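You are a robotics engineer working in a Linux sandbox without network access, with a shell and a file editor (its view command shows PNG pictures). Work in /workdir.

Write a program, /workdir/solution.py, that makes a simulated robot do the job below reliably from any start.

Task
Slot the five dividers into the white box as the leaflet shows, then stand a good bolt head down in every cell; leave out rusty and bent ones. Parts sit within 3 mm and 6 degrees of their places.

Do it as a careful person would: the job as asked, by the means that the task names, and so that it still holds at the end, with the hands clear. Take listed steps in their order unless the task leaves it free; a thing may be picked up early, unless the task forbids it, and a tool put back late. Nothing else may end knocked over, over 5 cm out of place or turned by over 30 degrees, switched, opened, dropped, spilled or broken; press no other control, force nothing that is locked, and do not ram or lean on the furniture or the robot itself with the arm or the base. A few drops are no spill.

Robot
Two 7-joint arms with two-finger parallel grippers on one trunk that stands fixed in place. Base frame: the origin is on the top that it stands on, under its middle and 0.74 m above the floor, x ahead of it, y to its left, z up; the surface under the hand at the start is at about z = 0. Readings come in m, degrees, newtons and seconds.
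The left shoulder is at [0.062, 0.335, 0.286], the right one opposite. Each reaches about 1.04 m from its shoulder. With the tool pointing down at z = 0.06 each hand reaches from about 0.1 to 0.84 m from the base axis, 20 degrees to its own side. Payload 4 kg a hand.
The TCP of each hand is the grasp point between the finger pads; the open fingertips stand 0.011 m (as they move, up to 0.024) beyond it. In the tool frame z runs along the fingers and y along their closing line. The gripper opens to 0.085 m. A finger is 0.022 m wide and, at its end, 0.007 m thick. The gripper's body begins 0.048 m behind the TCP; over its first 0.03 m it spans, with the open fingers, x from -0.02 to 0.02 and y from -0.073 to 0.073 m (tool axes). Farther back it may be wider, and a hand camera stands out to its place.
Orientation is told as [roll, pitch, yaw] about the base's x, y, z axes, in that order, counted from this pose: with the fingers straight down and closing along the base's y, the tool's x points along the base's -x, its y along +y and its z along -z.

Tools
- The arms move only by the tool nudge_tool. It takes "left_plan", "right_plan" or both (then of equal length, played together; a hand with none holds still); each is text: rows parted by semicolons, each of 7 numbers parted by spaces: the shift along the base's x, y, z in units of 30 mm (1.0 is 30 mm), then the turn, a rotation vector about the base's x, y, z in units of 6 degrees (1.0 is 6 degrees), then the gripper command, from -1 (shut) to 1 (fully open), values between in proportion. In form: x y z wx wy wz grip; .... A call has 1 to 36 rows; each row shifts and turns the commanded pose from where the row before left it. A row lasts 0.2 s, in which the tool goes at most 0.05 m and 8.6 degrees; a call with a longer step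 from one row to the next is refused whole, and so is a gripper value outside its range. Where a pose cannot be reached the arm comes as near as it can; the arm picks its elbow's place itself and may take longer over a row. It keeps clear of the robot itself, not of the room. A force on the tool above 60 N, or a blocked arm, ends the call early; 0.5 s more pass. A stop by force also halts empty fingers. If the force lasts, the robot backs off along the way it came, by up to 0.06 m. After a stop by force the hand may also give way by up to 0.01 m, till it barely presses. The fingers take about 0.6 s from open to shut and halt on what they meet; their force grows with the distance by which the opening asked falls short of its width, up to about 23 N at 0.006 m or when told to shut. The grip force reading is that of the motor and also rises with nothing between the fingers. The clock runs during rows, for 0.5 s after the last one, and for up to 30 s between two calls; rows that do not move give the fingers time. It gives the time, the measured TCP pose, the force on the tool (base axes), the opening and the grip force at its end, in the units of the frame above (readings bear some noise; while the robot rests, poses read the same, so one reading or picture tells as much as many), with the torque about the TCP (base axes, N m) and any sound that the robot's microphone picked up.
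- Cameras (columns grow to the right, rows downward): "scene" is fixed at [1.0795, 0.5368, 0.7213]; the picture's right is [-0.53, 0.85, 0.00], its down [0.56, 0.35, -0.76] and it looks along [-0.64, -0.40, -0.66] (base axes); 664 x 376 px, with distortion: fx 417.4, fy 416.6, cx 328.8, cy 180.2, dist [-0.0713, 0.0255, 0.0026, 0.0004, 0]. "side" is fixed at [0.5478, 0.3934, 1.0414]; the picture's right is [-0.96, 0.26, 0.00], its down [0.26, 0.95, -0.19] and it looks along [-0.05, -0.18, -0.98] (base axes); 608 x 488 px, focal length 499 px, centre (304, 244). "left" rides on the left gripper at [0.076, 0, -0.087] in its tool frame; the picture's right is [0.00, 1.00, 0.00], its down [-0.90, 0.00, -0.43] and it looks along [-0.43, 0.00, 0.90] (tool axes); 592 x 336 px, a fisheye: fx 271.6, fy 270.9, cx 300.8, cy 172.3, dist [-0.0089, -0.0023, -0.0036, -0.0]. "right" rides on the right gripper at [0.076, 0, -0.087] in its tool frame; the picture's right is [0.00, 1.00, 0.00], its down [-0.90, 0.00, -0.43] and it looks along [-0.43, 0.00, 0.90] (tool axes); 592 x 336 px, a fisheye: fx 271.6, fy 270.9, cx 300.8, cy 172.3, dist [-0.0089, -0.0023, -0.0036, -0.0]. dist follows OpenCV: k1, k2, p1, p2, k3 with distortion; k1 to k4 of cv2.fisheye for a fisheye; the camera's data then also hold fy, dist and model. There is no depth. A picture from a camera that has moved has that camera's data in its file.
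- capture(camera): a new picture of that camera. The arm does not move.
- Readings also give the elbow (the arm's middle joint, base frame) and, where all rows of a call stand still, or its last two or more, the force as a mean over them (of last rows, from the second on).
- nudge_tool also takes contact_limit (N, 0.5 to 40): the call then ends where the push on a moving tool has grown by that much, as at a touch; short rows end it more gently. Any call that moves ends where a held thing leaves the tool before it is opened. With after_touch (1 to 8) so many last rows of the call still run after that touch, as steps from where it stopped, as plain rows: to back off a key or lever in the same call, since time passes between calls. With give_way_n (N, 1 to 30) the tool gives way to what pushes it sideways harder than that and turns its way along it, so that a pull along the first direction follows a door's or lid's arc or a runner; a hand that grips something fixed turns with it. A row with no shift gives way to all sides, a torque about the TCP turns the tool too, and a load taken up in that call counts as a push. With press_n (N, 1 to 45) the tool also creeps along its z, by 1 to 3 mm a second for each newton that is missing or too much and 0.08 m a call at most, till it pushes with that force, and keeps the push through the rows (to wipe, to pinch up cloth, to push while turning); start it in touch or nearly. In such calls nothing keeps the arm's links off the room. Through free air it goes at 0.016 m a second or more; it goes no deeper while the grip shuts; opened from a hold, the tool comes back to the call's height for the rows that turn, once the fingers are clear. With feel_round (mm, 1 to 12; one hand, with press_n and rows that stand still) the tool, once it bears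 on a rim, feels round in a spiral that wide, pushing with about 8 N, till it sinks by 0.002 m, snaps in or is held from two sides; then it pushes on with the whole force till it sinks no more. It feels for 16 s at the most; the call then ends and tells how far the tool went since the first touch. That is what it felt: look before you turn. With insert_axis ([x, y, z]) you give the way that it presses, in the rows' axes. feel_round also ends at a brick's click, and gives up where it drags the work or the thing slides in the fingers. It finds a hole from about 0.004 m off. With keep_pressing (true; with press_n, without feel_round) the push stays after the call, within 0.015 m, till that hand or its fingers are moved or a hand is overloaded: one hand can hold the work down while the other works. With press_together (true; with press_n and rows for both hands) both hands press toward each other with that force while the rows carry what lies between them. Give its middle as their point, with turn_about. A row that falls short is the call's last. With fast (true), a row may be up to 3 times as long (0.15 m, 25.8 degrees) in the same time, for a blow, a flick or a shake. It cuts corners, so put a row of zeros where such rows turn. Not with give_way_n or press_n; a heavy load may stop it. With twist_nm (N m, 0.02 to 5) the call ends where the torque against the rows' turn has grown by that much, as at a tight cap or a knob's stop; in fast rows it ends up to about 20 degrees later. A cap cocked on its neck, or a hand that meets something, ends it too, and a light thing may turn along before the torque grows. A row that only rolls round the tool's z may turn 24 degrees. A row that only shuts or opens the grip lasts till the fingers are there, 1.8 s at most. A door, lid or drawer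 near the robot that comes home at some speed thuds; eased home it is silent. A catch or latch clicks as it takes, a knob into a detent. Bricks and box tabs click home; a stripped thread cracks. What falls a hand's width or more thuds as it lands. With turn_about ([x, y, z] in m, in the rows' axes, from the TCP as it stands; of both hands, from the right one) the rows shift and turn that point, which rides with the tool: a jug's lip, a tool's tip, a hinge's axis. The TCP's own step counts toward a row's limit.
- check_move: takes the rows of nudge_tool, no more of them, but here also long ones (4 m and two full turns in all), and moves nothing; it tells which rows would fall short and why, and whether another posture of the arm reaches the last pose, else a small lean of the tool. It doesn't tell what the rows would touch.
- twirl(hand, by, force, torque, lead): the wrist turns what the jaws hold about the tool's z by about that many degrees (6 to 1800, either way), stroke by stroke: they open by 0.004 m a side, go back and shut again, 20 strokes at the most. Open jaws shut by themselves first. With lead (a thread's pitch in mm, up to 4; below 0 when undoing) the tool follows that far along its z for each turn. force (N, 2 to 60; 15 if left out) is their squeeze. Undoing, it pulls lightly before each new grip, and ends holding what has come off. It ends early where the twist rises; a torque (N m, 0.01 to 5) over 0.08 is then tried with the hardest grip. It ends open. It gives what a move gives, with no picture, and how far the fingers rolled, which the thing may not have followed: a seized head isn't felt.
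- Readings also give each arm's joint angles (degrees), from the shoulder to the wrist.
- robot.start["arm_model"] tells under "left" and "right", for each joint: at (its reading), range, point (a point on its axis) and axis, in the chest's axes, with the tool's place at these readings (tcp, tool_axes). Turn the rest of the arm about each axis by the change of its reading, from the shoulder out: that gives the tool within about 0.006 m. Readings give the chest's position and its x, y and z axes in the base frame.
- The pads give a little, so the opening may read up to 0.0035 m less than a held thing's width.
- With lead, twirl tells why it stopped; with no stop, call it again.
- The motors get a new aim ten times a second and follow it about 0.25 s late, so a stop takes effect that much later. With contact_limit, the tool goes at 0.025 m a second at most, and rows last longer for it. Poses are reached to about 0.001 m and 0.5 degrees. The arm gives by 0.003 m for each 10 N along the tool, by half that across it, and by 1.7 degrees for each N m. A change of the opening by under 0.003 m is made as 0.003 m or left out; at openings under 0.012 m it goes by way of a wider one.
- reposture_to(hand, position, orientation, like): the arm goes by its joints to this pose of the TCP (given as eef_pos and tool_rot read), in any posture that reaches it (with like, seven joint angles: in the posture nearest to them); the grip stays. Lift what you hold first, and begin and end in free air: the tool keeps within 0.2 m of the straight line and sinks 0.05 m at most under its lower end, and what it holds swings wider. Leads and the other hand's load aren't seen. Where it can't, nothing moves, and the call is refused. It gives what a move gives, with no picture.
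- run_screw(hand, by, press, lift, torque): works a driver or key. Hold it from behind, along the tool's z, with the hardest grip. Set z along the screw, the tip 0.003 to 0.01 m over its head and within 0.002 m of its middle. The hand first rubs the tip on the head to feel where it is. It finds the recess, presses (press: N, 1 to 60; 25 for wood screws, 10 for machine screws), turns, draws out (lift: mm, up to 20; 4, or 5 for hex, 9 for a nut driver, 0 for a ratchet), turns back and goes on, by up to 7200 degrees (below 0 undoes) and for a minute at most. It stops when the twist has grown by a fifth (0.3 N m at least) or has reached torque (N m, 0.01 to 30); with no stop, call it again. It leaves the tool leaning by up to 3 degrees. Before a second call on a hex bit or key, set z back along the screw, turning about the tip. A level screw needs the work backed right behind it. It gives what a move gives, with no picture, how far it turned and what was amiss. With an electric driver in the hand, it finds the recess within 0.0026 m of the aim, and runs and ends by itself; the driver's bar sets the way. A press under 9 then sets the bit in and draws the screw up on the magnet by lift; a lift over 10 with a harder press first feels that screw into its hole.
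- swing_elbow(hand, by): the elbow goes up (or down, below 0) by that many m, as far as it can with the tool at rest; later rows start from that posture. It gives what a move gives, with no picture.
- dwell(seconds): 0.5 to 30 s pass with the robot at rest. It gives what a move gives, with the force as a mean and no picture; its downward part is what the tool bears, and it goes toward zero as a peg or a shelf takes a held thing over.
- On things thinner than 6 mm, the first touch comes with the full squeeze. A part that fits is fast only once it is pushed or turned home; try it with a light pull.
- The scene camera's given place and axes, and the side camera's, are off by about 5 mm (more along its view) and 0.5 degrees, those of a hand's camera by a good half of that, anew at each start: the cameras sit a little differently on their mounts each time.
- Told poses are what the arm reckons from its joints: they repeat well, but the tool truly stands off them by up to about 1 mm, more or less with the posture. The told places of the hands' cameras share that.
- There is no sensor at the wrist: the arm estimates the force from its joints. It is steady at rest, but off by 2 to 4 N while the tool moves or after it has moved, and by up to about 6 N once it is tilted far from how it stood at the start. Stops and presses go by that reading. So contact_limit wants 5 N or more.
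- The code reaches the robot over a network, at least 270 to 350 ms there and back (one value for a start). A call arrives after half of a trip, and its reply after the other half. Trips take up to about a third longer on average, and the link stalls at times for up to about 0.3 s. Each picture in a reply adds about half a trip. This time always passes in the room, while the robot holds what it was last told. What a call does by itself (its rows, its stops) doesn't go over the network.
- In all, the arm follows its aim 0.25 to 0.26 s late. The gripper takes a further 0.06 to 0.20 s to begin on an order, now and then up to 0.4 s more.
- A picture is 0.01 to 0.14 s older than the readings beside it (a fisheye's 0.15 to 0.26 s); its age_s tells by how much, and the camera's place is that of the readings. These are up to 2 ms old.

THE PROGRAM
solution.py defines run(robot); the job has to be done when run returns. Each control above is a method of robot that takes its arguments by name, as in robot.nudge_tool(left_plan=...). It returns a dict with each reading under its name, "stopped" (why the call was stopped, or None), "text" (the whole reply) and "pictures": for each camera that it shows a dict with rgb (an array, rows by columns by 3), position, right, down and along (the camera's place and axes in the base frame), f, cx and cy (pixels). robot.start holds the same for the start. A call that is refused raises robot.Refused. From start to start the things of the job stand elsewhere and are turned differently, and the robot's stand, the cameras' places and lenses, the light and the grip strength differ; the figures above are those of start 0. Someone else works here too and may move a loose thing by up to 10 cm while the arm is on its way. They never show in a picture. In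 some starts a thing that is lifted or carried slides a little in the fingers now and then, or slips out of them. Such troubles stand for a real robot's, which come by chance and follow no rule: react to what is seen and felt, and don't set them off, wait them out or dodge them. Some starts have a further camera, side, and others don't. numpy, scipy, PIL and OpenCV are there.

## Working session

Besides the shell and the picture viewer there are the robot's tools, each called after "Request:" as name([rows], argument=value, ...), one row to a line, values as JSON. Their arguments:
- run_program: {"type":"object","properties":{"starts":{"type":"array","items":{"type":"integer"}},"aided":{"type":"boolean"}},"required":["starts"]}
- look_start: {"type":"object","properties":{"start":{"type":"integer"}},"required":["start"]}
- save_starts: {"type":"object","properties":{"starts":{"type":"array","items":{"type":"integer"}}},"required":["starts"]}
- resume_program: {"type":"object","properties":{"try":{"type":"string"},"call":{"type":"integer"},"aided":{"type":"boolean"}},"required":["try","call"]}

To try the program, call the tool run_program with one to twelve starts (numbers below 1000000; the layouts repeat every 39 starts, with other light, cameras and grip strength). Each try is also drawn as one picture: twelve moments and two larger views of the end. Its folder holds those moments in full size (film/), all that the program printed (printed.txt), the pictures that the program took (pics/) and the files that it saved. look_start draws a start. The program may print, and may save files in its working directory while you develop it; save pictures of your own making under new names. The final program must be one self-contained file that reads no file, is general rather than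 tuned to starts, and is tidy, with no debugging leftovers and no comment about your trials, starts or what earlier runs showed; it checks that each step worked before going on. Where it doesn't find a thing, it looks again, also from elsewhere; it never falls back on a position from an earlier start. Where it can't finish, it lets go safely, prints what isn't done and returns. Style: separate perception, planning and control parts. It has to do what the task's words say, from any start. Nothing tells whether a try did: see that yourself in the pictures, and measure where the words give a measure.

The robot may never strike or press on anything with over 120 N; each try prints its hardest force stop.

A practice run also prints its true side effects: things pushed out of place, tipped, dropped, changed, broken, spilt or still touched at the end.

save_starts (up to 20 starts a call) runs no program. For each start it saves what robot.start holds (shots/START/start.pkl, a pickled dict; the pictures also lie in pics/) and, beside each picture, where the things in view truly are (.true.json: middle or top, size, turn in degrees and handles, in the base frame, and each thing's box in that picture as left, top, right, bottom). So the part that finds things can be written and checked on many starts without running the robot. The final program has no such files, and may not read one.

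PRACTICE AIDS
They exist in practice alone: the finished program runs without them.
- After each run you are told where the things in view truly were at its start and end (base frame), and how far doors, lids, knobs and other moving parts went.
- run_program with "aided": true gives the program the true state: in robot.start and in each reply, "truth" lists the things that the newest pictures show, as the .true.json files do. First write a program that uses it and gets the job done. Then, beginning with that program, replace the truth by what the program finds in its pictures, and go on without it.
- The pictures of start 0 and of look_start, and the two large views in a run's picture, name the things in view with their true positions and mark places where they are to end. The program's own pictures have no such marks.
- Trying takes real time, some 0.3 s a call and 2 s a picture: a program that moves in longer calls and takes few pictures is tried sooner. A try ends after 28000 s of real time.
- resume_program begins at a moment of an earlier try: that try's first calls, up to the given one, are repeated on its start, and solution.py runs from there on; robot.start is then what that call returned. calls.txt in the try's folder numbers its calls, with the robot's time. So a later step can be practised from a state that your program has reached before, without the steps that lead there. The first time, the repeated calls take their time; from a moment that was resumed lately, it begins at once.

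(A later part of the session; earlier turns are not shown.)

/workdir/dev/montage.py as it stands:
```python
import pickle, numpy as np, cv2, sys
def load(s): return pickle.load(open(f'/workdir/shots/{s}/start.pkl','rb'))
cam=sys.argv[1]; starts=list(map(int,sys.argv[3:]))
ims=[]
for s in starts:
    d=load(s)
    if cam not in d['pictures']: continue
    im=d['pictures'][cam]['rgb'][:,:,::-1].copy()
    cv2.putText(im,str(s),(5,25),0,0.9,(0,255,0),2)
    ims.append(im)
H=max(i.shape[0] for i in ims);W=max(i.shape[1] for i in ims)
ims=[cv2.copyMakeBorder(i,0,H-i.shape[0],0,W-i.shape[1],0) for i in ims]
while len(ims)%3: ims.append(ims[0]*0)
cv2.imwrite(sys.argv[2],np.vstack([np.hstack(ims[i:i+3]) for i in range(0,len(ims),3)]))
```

View /workdir/view/a.png

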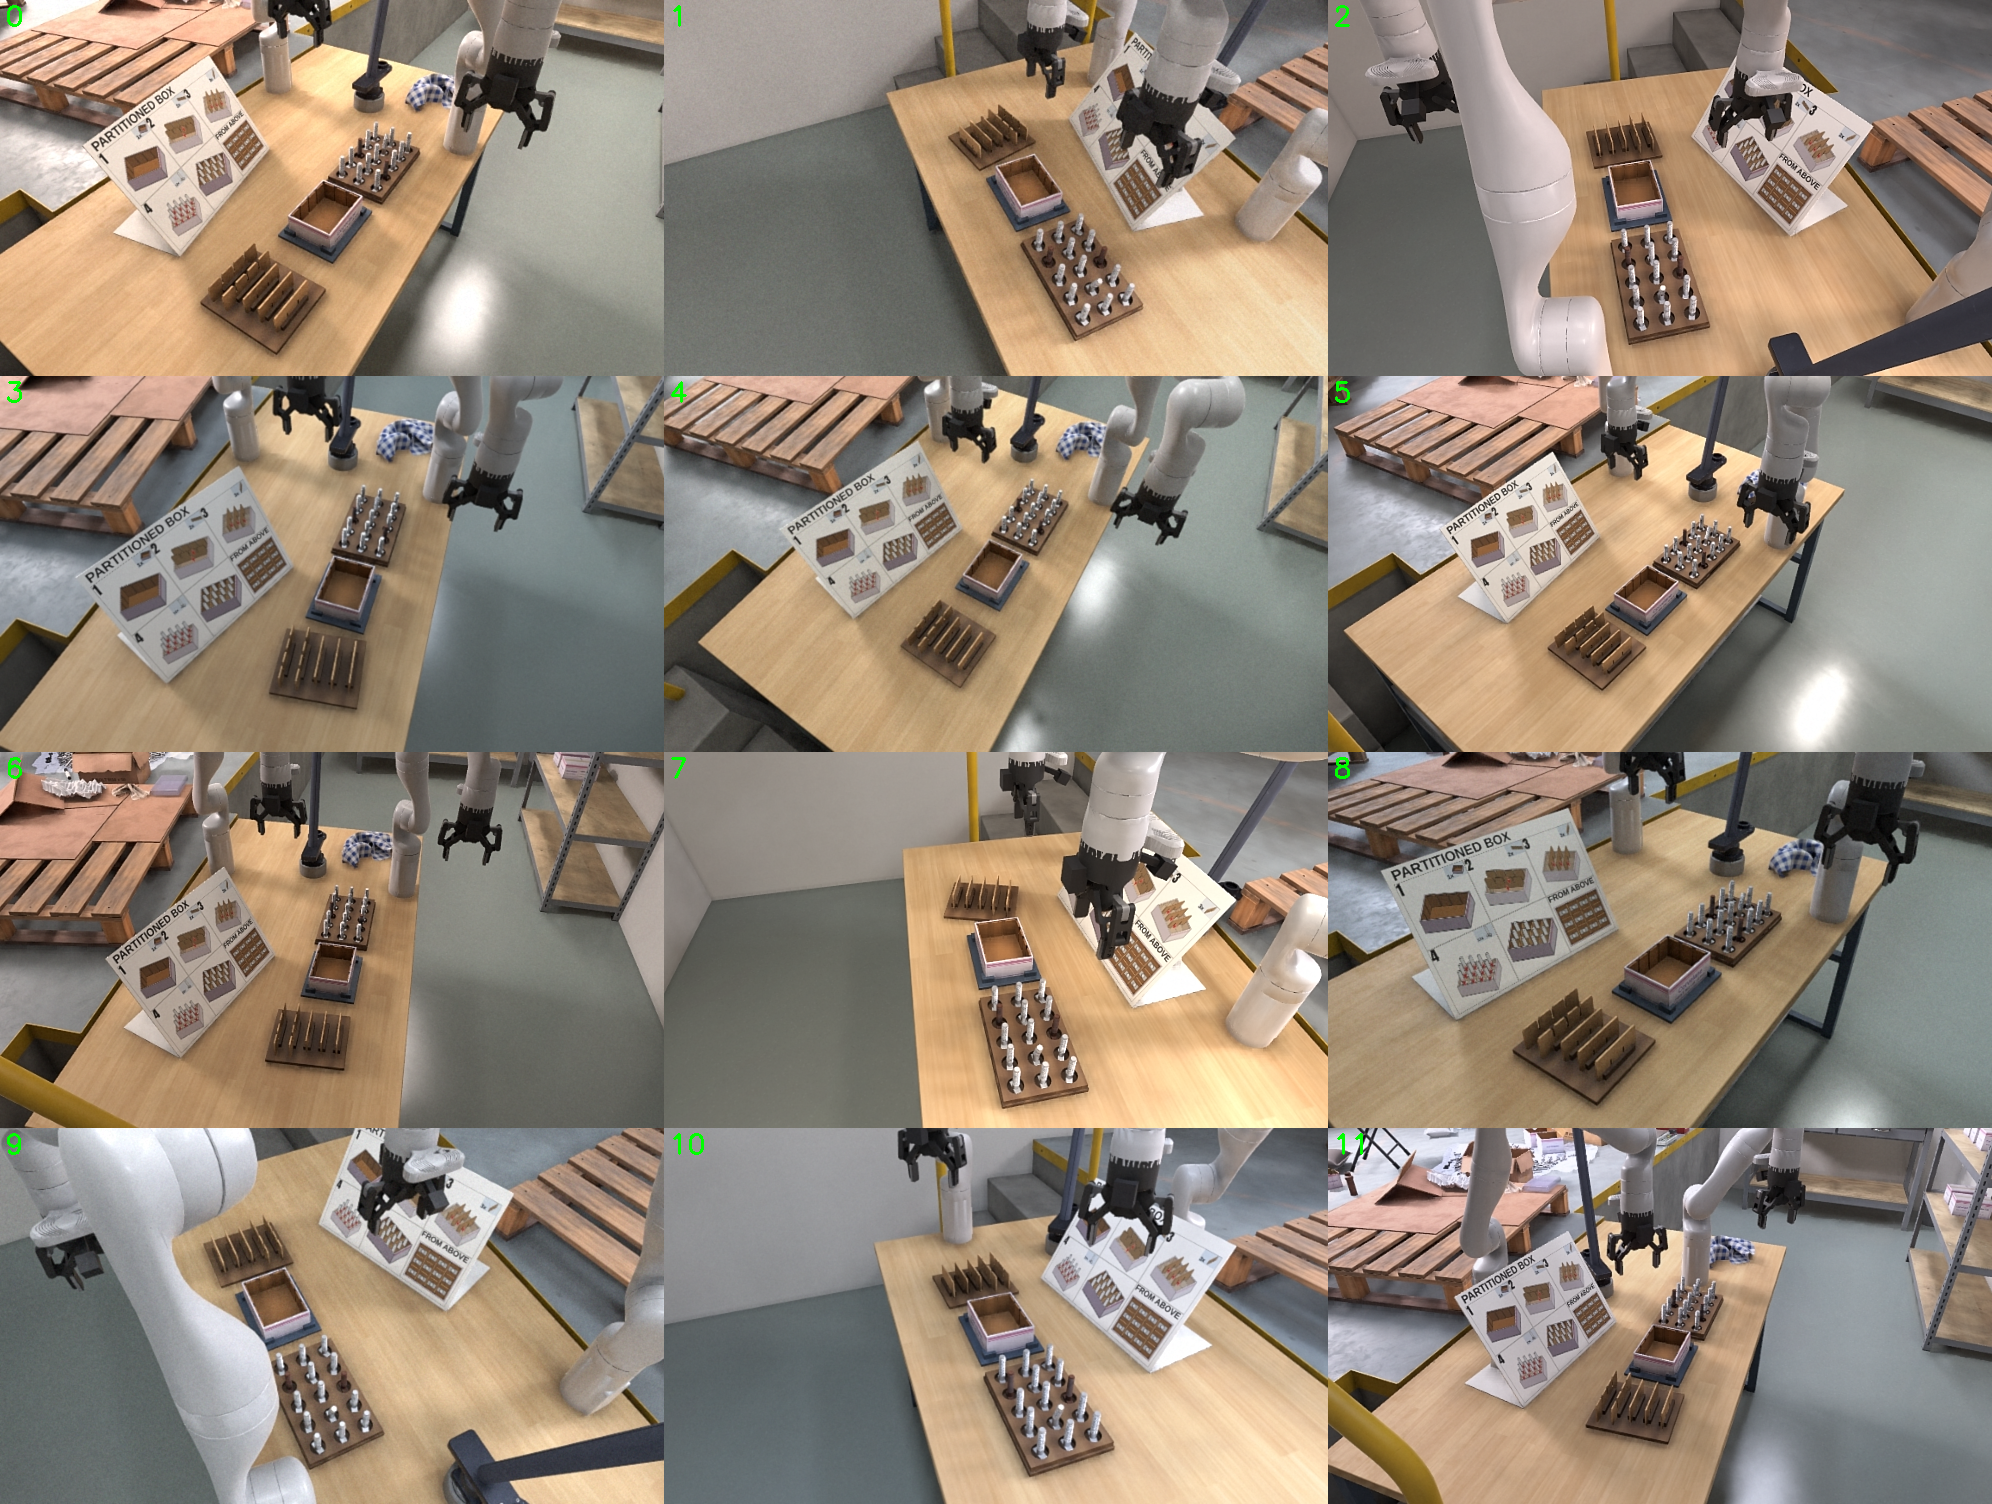

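```bash
cd /workdir; python3 dev/montage.py side view/a.png 0 1 10 11 19 21 24 28 30; python3 - <<'EOF'
import pickle,cv2
d=pickle.load(open('/workdir/shots/0/start.pkl','rb'))
im=d['pictures']['side']['rgb'][:,:,::-1]
cv2.imwrite('/workdir/view/b.png',cv2.resize(im[0:330,60:480],None,fx=4,fy=4,interpolation=cv2.INTER_CUBIC))
EOF
```

```text
(no output)
```

View /workdir/view/a.png

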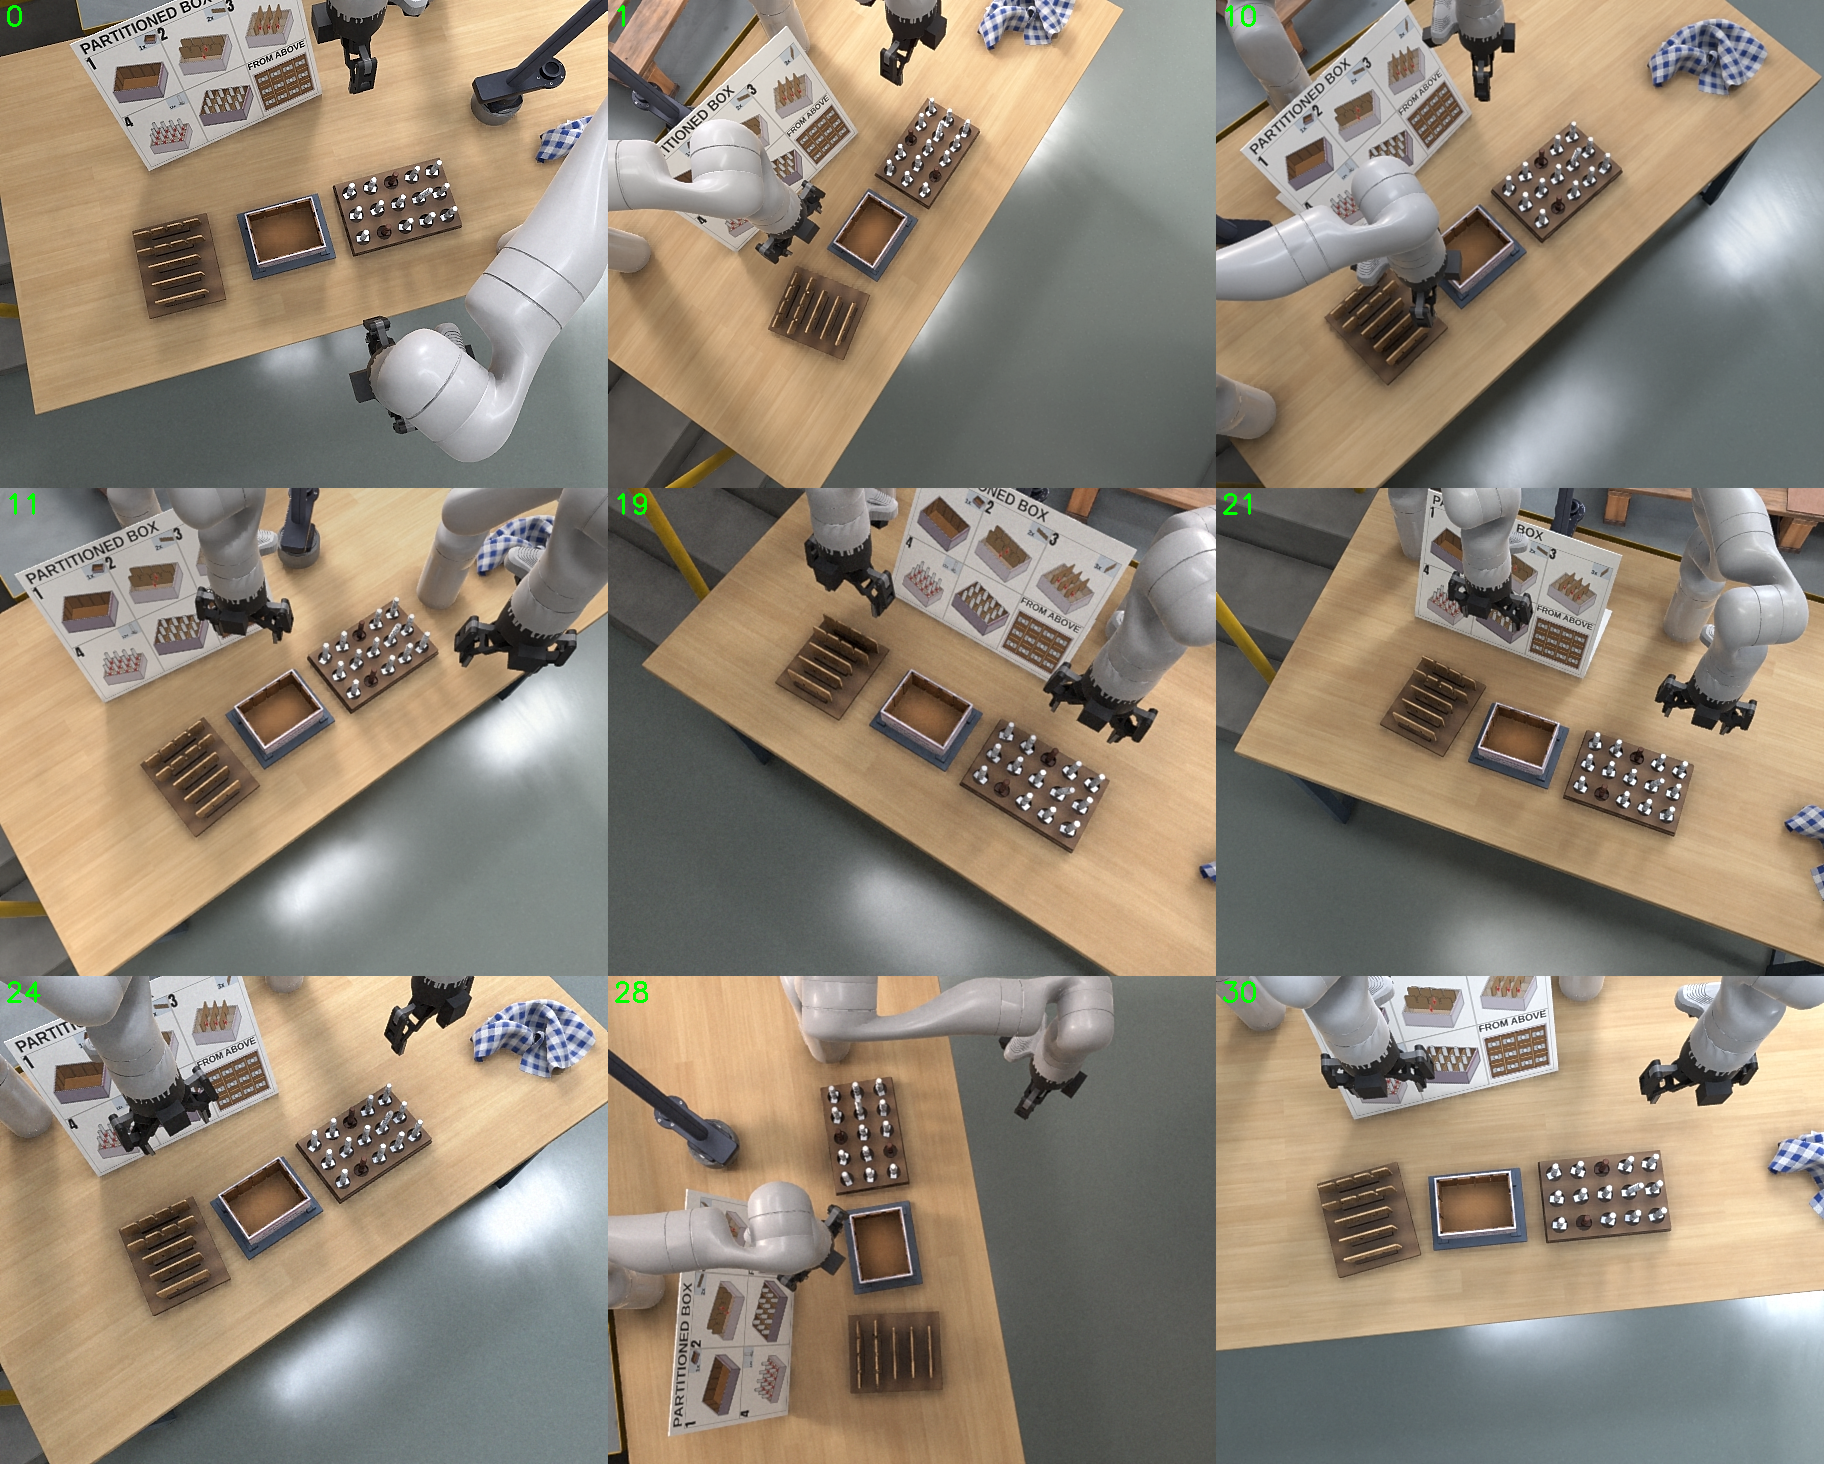

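View /workdir/view/b.png

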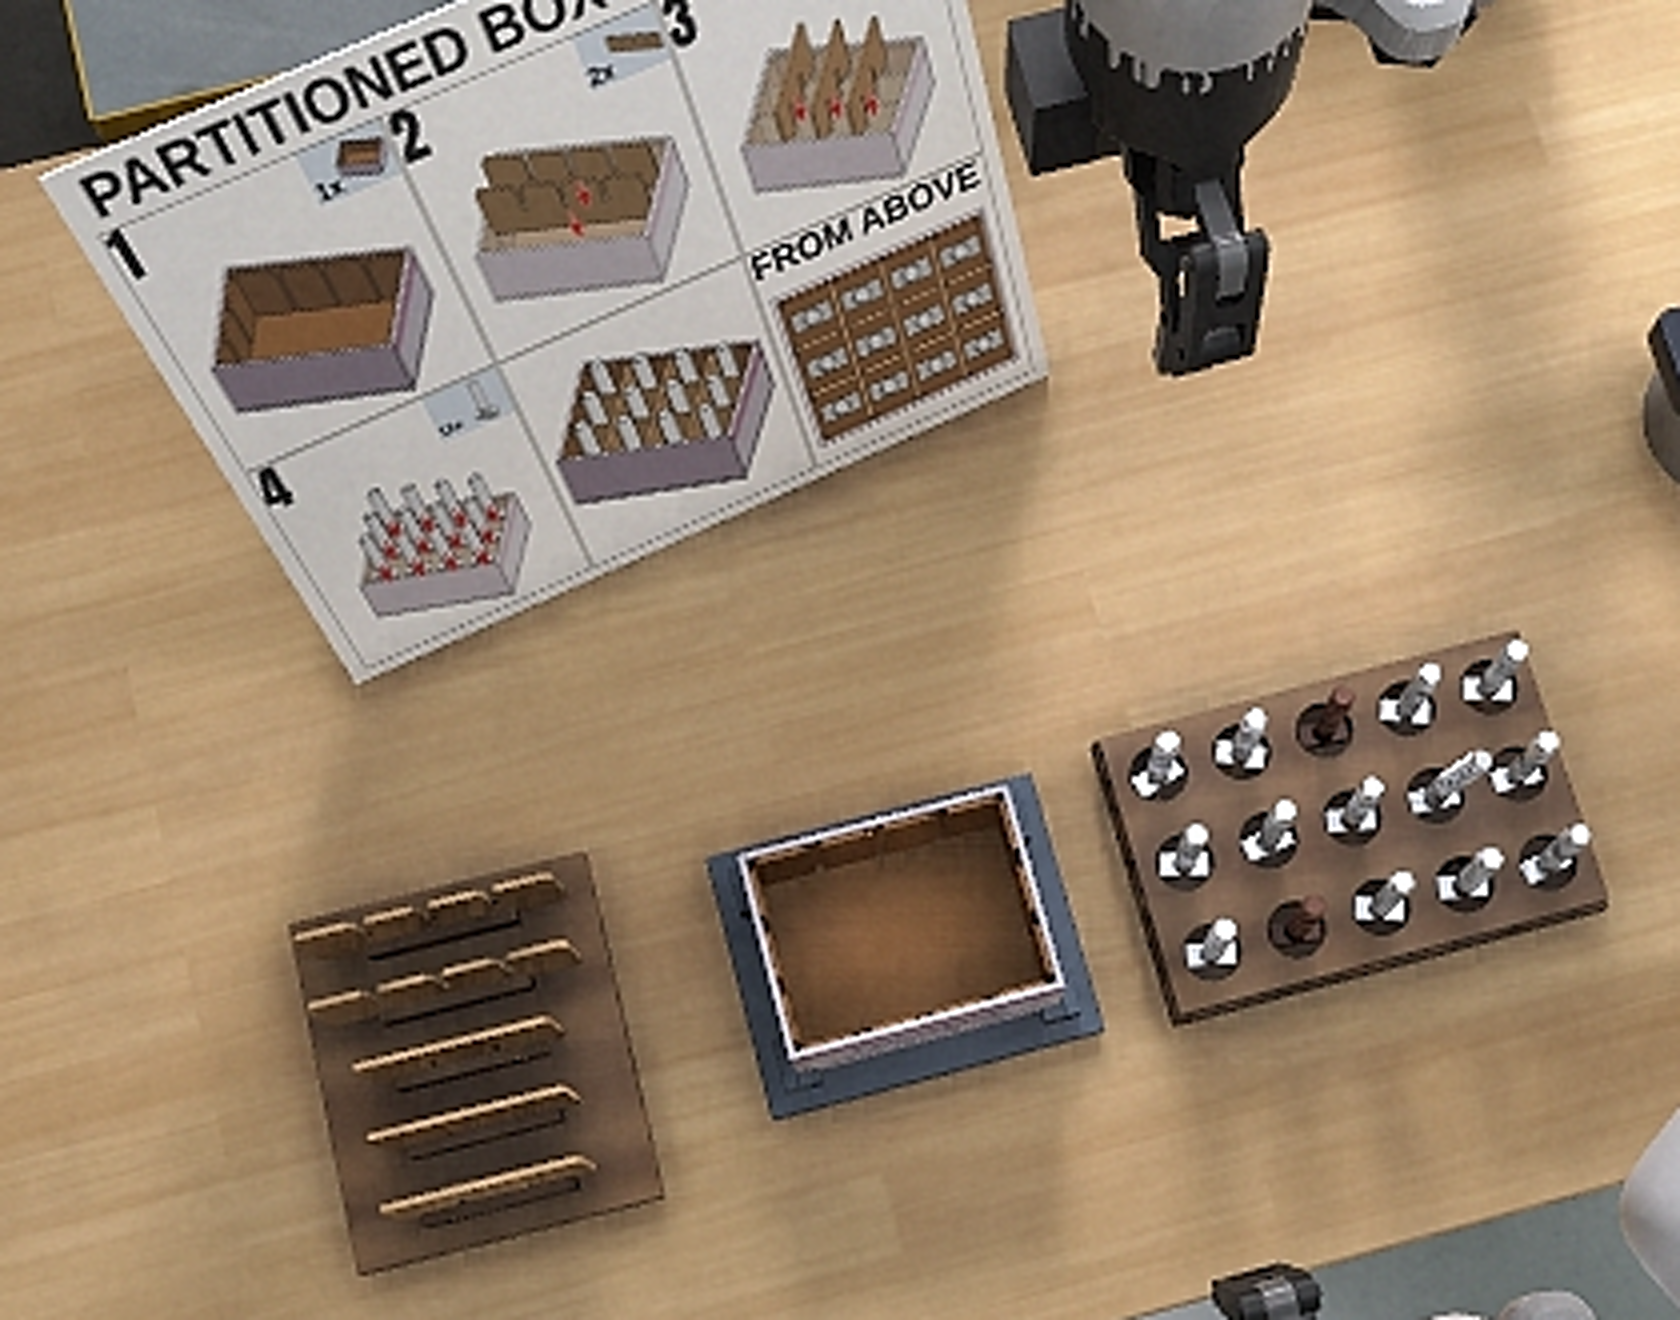

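```bash
cd /workdir; cat > solution.py <<'EOF'
import numpy as np, pickle, time
from scipy.spatial.transform import Rotation as Rot
R0=np.diag([-1.,1,-1])
def pose(r,h):
    return np.array(r[h+'_eef_pos']), Rot.from_euler('xyz',r[h+'_tool_rot'],degrees=True).as_matrix()
def run(robot):
    r=robot.start
    def go(h,p,rpy,g=1):
        nonlocal r
        p0,Ra=pose(r,h)
        Rb=Rot.from_euler('xyz',rpy,degrees=True).as_matrix()
        w=Rot.from_matrix(Rb@Ra.T).as_rotvec(degrees=True)
        d=np.array(p)-p0
        n=int(max(1,np.ceil(np.linalg.norm(d)/0.04),np.ceil(np.linalg.norm(w)/8)))
        row=' '.join('%.4f'%v for v in [*(d/n/0.03),*(w/n/6),g])
        t=time.time()
        r=robot.nudge_tool(**{h+'_plan':';'.join([row]*n)})
        print('go',p,rpy,'->',r[h+'_eef_pos'],r[h+'_tool_rot'],r['clock'],r['stopped'],list(r.get('pictures',{})),time.time()-t, r[h+'_joint angles'], r[h+'_wrist_force'])
    def cap(c):
        t=time.time()
        q=robot.capture(camera=c); print('cap',list(q.keys()),time.time()-t)
    go('right',[0.35,-0.3,0.4],[0,0,0])
    print(r['text'])
    cap('side')
    go('left',[0.55,0.17,0.2],[0,0,0]); cap('left')
    go('left',[0.55,0.17,0.1],[0,0,0]); cap('left')
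    go('left',[0.55,0.17,0.1],[0,0,90]); cap('left')
    go('left',[0.755,0.17,0.11],[0,0,90]); cap('left')
    go('left',[0.755,0.25,0.09],[0,0,90]); cap('left')
    go('left',[0.755,0.11,0.09],[0,0,90]); cap('left')
    go('left',[0.755,0.17,0.11],[0,0,0]); cap('left')
    go('left',[0.55,0.17,0.14],[0,0,0])
    go('left',[0.30,0.17,0.14],[0,0,0]); cap('left')
    go('left',[0.30,0.17,0.11],[0,0,0]); cap('left')
    go('left',[0.30,0.17,0.11],[0,0,-90]); cap('left')
    go('left',[0.50,0.05,0.25],[0,0,-90]); cap('left')
EOF
```

```text
(no output)
```

Request:
run_program(starts=[0], aided=true)

```text
start 0: the program ran to its end; ended at 34 s after 25 calls; force stops 0; side effects: none; picture: runs/003_start0/film.png
truly, at the start (base frame, m): short divider middle [0.758, 0.243, 0.036], turned 179.0 degrees; short divider middle [0.758, 0.207, 0.036], turned 179.0 degrees; short divider middle [0.757, 0.171, 0.036], turned 179.0 degrees; long divider middle [0.757, 0.135, 0.036], turned 179.0 degrees; long divider middle [0.756, 0.099, 0.036], turned 179.0 degrees; bright long bolt middle [0.372, 0.22, 0.046], turned 169.0 degrees; bright long bolt middle [0.28, 0.22, 0.046], turned 162.0 degrees; bright long bolt middle [0.234, 0.22, 0.046], turned 170.0 degrees; bright long bolt middle [0.188, 0.22, 0.046], turned -168.0 degrees; bright long bolt middle [0.372, 0.17, 0.046], turned 167.0 degrees; bright long bolt middle [0.326, 0.17, 0.046], turned -170.0 degrees; bright long bolt middle [0.28, 0.17, 0.046], turned 169.0 degrees; bright long bolt middle [0.188, 0.17, 0.046], turned -179.0 degrees; bright long bolt middle [0.372, 0.12, 0.046], turned -161.0 degrees; bright long bolt middle [0.326, 0.12, 0.046], turned 155.0 degrees; bright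 long bolt middle [0.234, 0.12, 0.046], turned 161.0 degrees
truly, at the end (base frame, m): short divider middle [0.758, 0.243, 0.036], turned 179.0 degrees; short divider middle [0.758, 0.207, 0.036], turned 179.0 degrees; short divider middle [0.757, 0.171, 0.036], turned 179.0 degrees; long divider middle [0.757, 0.135, 0.036], turned 179.0 degrees; long divider middle [0.756, 0.099, 0.036], turned 179.0 degrees; bright long bolt middle [0.372, 0.22, 0.046], turned 169.0 degrees; bright long bolt middle [0.28, 0.22, 0.046], turned 162.0 degrees; bright long bolt middle [0.234, 0.22, 0.046], turned 170.0 degrees; bright long bolt middle [0.188, 0.22, 0.046], turned -168.0 degrees; bright long bolt middle [0.372, 0.17, 0.046], turned 167.0 degrees; bright long bolt middle [0.326, 0.17, 0.046], turned -170.0 degrees; bright long bolt middle [0.28, 0.17, 0.046], turned 169.0 degrees; bright long bolt middle [0.188, 0.17, 0.046], turned -179.0 degrees; bright long bolt middle [0.372, 0.12, 0.046], turned -161.0 degrees; bright long bolt middle [0.326, 0.12, 0.046], turned 155.0 degrees; bright long bolt middle [0.234, 0.12, 0.046], turned 161.0 degrees
-40.1, 61.0, -165.9] [0.4, 1.5, 0.0]
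cap ['stopped', 'text', 'taken', 'truth', 'pictures'] 0.7112236022949219
go [0.55, 0.17, 0.1] [0, 0, 90] -> [0.5495, 0.169, 0.1] [0.3, 0.2, 31.9] 12.7 None [] 1.5471582412719727 [55.3, 86.1, 109.9, 90.2, -85.4, 110.0, -175.5] [0.5, 1.1, 0.1]
cap ['stopped', 'text', 'taken', 'truth', 'pictures'] 0.8641035556793213
go [0.755, 0.17, 0.11] [0, 0, 90] -> [0.5497, 0.1698, 0.1002] [0.1, 0.0, 31.9] 14.6 None [] 0.8313014507293701 [53.4, 91.0, 117.1, 90.4, -90.8, 117.0, -175.3] [0.3, 1.0, -0.2]
cap ['stopped', 'text', 'taken', 'truth', 'pictures'] 0.7037642002105713
go [0.755, 0.25, 0.09] [0, 0, 90] -> [0.5504, 0.1701, 0.1001] [0.1, 0.0, 31.9] 16.2 None [] 0.733710527420044 [54.4, 88.5, 113.4, 90.3, -88.2, 113.4, -175.2] [0.0, 0.7, -0.7]
cap ['stopped', 'text', 'taken', 'truth', 'pictures'] 0.7115414142608643
go [0.755, 0.11, 0.09] [0, 0, 90] -> [0.5504, 0.1704, 0.1002] [0.1, 0.0, 31.9] 17.7 None [] 0.738971471786499 [54.3, 88.6, 113.5, 90.4, -88.2, 113.4, -175.2] [0.0, 0.8, -0.8]
cap ['stopped', 'text', 'taken', 'truth', 'pictures'] 0.8230481147766113
go [0.755, 0.17, 0.11] [0, 0, 0] -> [0.7204, 0.1699, 0.1078] [0.0, 0.0, 5.4] 20.5 None [] 1.5737180709838867 [32.6, 77.9, 91.8, 41.7, -83.2, 100.2, -175.6] [-0.6, 0.3, 0.5]
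cap ['stopped', 'text', 'taken', 'truth', 'pictures'] 0.6914949417114258
go [0.55, 0.17, 0.14] [0, 0, 0] -> [0.5496, 0.1697, 0.1405] [-0.3, -0.2, -0.2] 22.9 None [] 1.215991735458374 [57.2, 72.0, 98.3, 88.5, -72.4, 98.4, -145.8] [1.7, 0.2, -0.5]
go [0.3, 0.17, 0.14] [0, 0, 0] -> [0.2997, 0.1691, 0.1388] [0.3, 0.1, 0.3] 25.3 None [] 1.6642041206359863 [87.9, 69.2, 115.3, 130.3, -57.7, 94.2, -131.9] [0.8, 1.4, 0.3]
cap ['stopped', 'text', 'taken', 'truth', 'pictures'] 0.6959919929504395
go [0.3, 0.17, 0.11] [0, 0, 0] -> [0.2999, 0.1707, 0.1106] [0.0, 0.0, -0.3] 26.9 None [] 0.7476310729980469 [86.7, 71.5, 111.5, 133.1, -62.0, 92.2, -129.3] [-0.5, 0.2, 0.6]
cap ['stopped', 'text', 'taken', 'truth', 'pictures'] 0.7101120948791504
go [0.3, 0.17, 0.11] [0, 0, -90] -> [0.3003, 0.1695, 0.1092] [-0.3, 0.1, -89.8] 30.8 None [] 2.0975747108459473 [90.0, 56.8, 99.0, 132.8, -59.1, 74.1, -49.2] [-0.3, 1.3, -0.8]
cap ['stopped', 'text', 'taken', 'truth', 'pictures'] 0.8600466251373291
go [0.5, 0.05, 0.25] [0, 0, -90] -> [0.5, 0.0495, 0.2497] [-0.1, 0.4, -90.0] 33.6 None [] 1.5040597915649414 [69.9, 56.5, 92.1, 75.7, -57.2, 99.5, -80.7] [-0.1, 1.5, -0.4]
cap ['stopped', 'text', 'taken', 'truth', 'pictures'] 0.8152694702148438
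```

```bash
cd /workdir; ls runs/003_start0 runs/003_start0/pics; cat runs/003_start0/printed.txt | cut -c1-260 | head -60; head -c 1500 runs/003_start0/calls.txt; cat runs/003_start0/pics/003_left.json
```

```text
runs/003_start0:
calls.txt
film
film.png
pics
printed.txt
solution.py

runs/003_start0/pics:
000_left.json
000_left.png
000_right.json
000_right.png
000_scene.json
000_scene.png
000_side.json
000_side.png
002_side.json
002_side.png
005_left.json
005_left.png
007_left.json
007_left.png
010_left.json
010_left.png
012_left.json
012_left.png
014_left.json
014_left.png
017_left.json
017_left.png
019_left.json
019_left.png
023_left.json
023_left.png
025_left.json
025_left.png
028_left.json
028_left.png
030_left.json
030_left.png
go [0.35, -0.3, 0.4] [0, 0, 0] -> [0.3504, -0.2997, 0.4005] [0.0, 0.0, -0.1] 3.1 None [] 1.7360360622406006 [21.4, -3.6, 14.4, 92.7, 0.9, 90.7, 172.9] [-3.2, 0.8, -1.5]
clock: 3.1
left_eef_pos: [0.451, 0.4593, 0.3225]
left_tool_rot: [-0.1, -0.1, 0.0]
left_wrist_force: [0.0, -0.1, -0.1]
left_moment: [0.04, 0.06, 0.0]
left_grip_width: 0.0852
left_finger_force: 0.0
left_joint angles: [21.6, 18.7, 55.8, 88.5, -15.7, 81.0, -144.8]
left_elbow: [0.1931, 0.286, 0.6828]
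right_eef_pos: [0.3504, -0.2997, 0.4005]
right_tool_rot: [0.0, 0.0, -0.1]
right_wrist_force: [-3.2, 0.8, -1.5]
right_moment: [0.0, -0.51, -0.01]
right_grip_width: 0.0852
right_finger_force: 0.1
right_joint angles: [21.4, -3.6, 14.4, 92.7, 0.9, 90.7, 172.9]
right_elbow: [0.0391, -0.3441, 0.7063]
right joints allow a turn about the tool's z of: [350.0, 0.0]
chest position: [-0.0001, -0.0, 0.2859]
chest axes: [[1.0, 0.0, 0.0], [0.0, 1.0, 0.0], [0.0, 0.0, 1.0]]
cap ['stopped', 'text', 'taken', 'truth', 'pictures'] 0.5843985080718994
go [0.55, 0.17, 0.2] [0, 0, 0] -> [0.5502, 0.1719, 0.2008] [-0.1, 0.0, 0.0] 7.0 None [] 2.0441739559173584 [47.9, 40.6, 54.4, 82.8, -33.6, 73.7, -170.7] [0.1, 0.0, -0.5]
cap ['stopped', 'text', 'taken', 'truth', 'pictures'] 0.8172681331634521
go [0.55, 0.17, 0.1] [0, 0, 0] -> [0.5496, 0.1686, 0.0992] [-0.1, 0.0, 0.0] 9.7 None [] 1.363816738128662 [46.2, 47.8, 49.4, 90.3, -40.1, 61.0, -165.9] [0.4, 1.5, 0.0]
cap ['stopped', 'text', 'taken', 'truth', 'pictures'] 0.7112236022949219
go [0.55, 0.17, 0.1] [0, 0, 90] -> [0.5495, 0.169, 0.1] [0.3, 0.2, 31.9] 12.7 None [] 1.5471582412719727 [55.3, 86.1, 109.9, 90.2, -85.4, 110.0, -175.5] [0.5, 1.1, 0.1]
cap ['stopped', 'text', 'taken', 'truth', 'pictures'] 0.8641035556793213
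go [0.755, 0.17, 0.11] [0, 0, 90] -> [0.5497, 0.1698, 0.1002] [0.1, 0.0, 31.9] 14.6 None [] 0.8313014507293701 [53.4, 91.0, 117.1, 90.4, -90.8, 117.0, -175.3] [0.3, 1.0, -0.2]
cap ['stopped', 'text', 'taken', 'truth', 'pictures'] 0.7037642002105713
go [0.755, 0.25, 0.09] [0, 0, 90] -> [0.5504, 0.1701, 0.1001] [0.1, 0.0, 31.9] 16.2 None [] 0.733710527420044 [54.4, 88.5, 113.4, 90.3, -88.2, 113.4, -175.2] [0.0, 0.7, -0.7]
cap ['stopped', 'text', 'taken', 'truth', 'pictures'] 0.7115414142608643
go [0.755, 0.11, 0.09] [0, 0, 90] -> [0.5504, 0.1704, 0.1002] [0.1, 0.0, 31.9] 17.7 None [] 0.738971471786499 [54.3, 88.6, 113.5, 90.4, -88.2, 113.4, -175.2] [0.0, 0.8, -0.8]
cap ['stopped', 'text', 'taken', 'truth', 'pictures'] 0.8230481147766113
go [0.755, 0.17, 0.11] [0, 0, 0] -> [0.7204, 0.1699, 0.1078] [0.0, 0.0, 5.4] 20.5 None [] 1.5737180709838867 [32.6, 77.9, 91.8, 41.7, -83.2, 100.2, -175.6] [-0.6, 0.3, 0.5]
cap ['stopped', 'text', 'taken', 'truth', 'pictures'] 0.6914949417114258
go [0.55, 0.17, 0.14] [0, 0, 0] -> [0.5496, 0.1697, 0.1405] [-0.3, -0.2, -0.2] 22.9 None [] 1.215991735458374 [57.2, 72.0, 98.3, 88.5, -72.4, 98.4, -145.8] [1.7, 0.2, -0.5]
go [0.3, 0.17, 0.14] [0, 0, 0] -> [0.2997, 0.1691, 0.1388] [0.3, 0.1, 0.3] 25.3 None [] 1.6642041206359863 [87.9, 69.2, 115.3, 130.3, -57.7, 94.2, -131.9] [0.8, 1.4, 0.3]
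cap ['stopped', 'text', 'taken', 'truth', 'pictures'] 0.6959919929504395
go [0.3, 0.17, 0.11] [0, 0, 0] -> [0.2999, 0.1707, 0.1106] [0.0, 0.0, -0.3] 26.9 None [] 0.7476310729980469 [86.7, 71.5, 111.5, 133.1, -62.0, 92.2, -129.3] [-0.5, 0.2, 0.6]
cap ['stopped', 'text', 'taken', 'truth', 'pictures'] 0.7101120948791504
go [0.3, 0.17, 0.11] [0, 0, -90] -> [0.3003, 0.1695, 0.1092] [-0.3, 0.1, -89.8] 30.8 None [] 2.0975747108459473 [90.0, 56.8, 99.0, 132.8, -59.1, 74.1, -49.2] [-0.3, 1.3, -0.8]
cap ['stopped', 'text', 'taken', 'truth', 'pictures'] 0.8600466251373291
go [0.5, 0.05, 0.25] [0, 0, -90] -> [0.5, 0.0495, 0.2497] [-0.1, 0.4, -90.0] 33.6 None [] 1.5040597915649414 [69.9, 56.5, 92.1, 75.7, -57.2, 99.5, -80.7] [-0.1, 1.5, -0.4]
cap ['stopped', 'text', 'taken', 'truth', 'pictures'] 0.8152694702148438
1 3.1 s nudge_tool
2 3.4 s capture
3 7.0 s nudge_tool
4 7.4 s capture
5 9.7 s nudge_tool
6 10.1 s capture
7 12.7 s nudge_tool
8 13.1 s capture
9 14.6 s nudge_tool
10 14.9 s capture
11 16.2 s nudge_tool
12 16.5 s capture
13 17.7 s nudge_tool
14 18.1 s capture
15 20.5 s nudge_tool
16 20.8 s capture
17 22.9 s nudge_tool
18 25.3 s nudge_tool
19 25.7 s capture
20 26.9 s nudge_tool
21 27.3 s capture
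22 30.8 s nudge_tool
23 31.2 s capture
24 33.6 s nudge_tool
25 34.0 s capturecat: runs/003_start0/pics/003_left.json: No such file or directory
```

View /workdir/runs/003_start0/film.png

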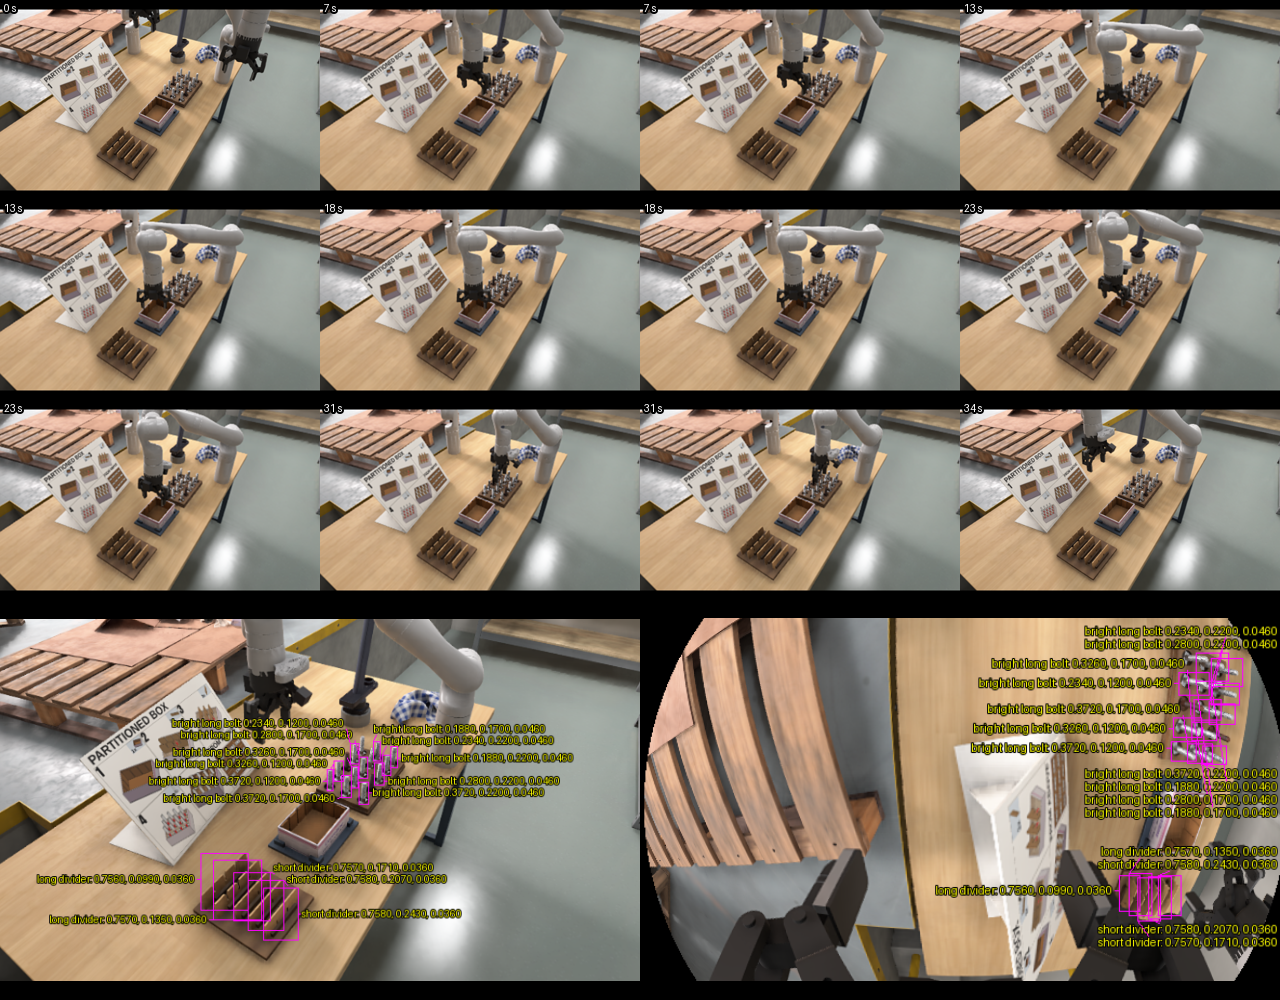

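```bash
cd /workdir; cat > dev/m.py <<'EOF'
import sys,cv2,numpy as np
# usage: m.py out scale cols files...
out,sc,cols=sys.argv[1],float(sys.argv[2]),int(sys.argv[3])
ims=[]
for f in sys.argv[4:]:
    im=cv2.imread(f); im=cv2.resize(im,None,fx=sc,fy=sc,interpolation=cv2.INTER_CUBIC if sc>1 else cv2.INTER_AREA)
    cv2.putText(im,f.split('/')[-1],(5,18),0,0.6,(0,255,0),2); ims.append(im)
H=max(i.shape[0] for i in ims);W=max(i.shape[1] for i in ims)
ims=[cv2.copyMakeBorder(i,0,H-i.shape[0],0,W-i.shape[1],0) for i in ims]
while len(ims)%cols: ims.append(ims[0]*0)
cv2.imwrite(out,np.vstack([np.hstack(ims[i:i+cols]) for i in range(0,len(ims),cols)]))
EOF
cd runs/003_start0/pics; python3 /workdir/dev/m.py /workdir/view/a.png 1.7 2 005_left.png 007_left.png 010_left.png 019_left.png 023_left.png 028_left.png
```

```text
(no output)
```

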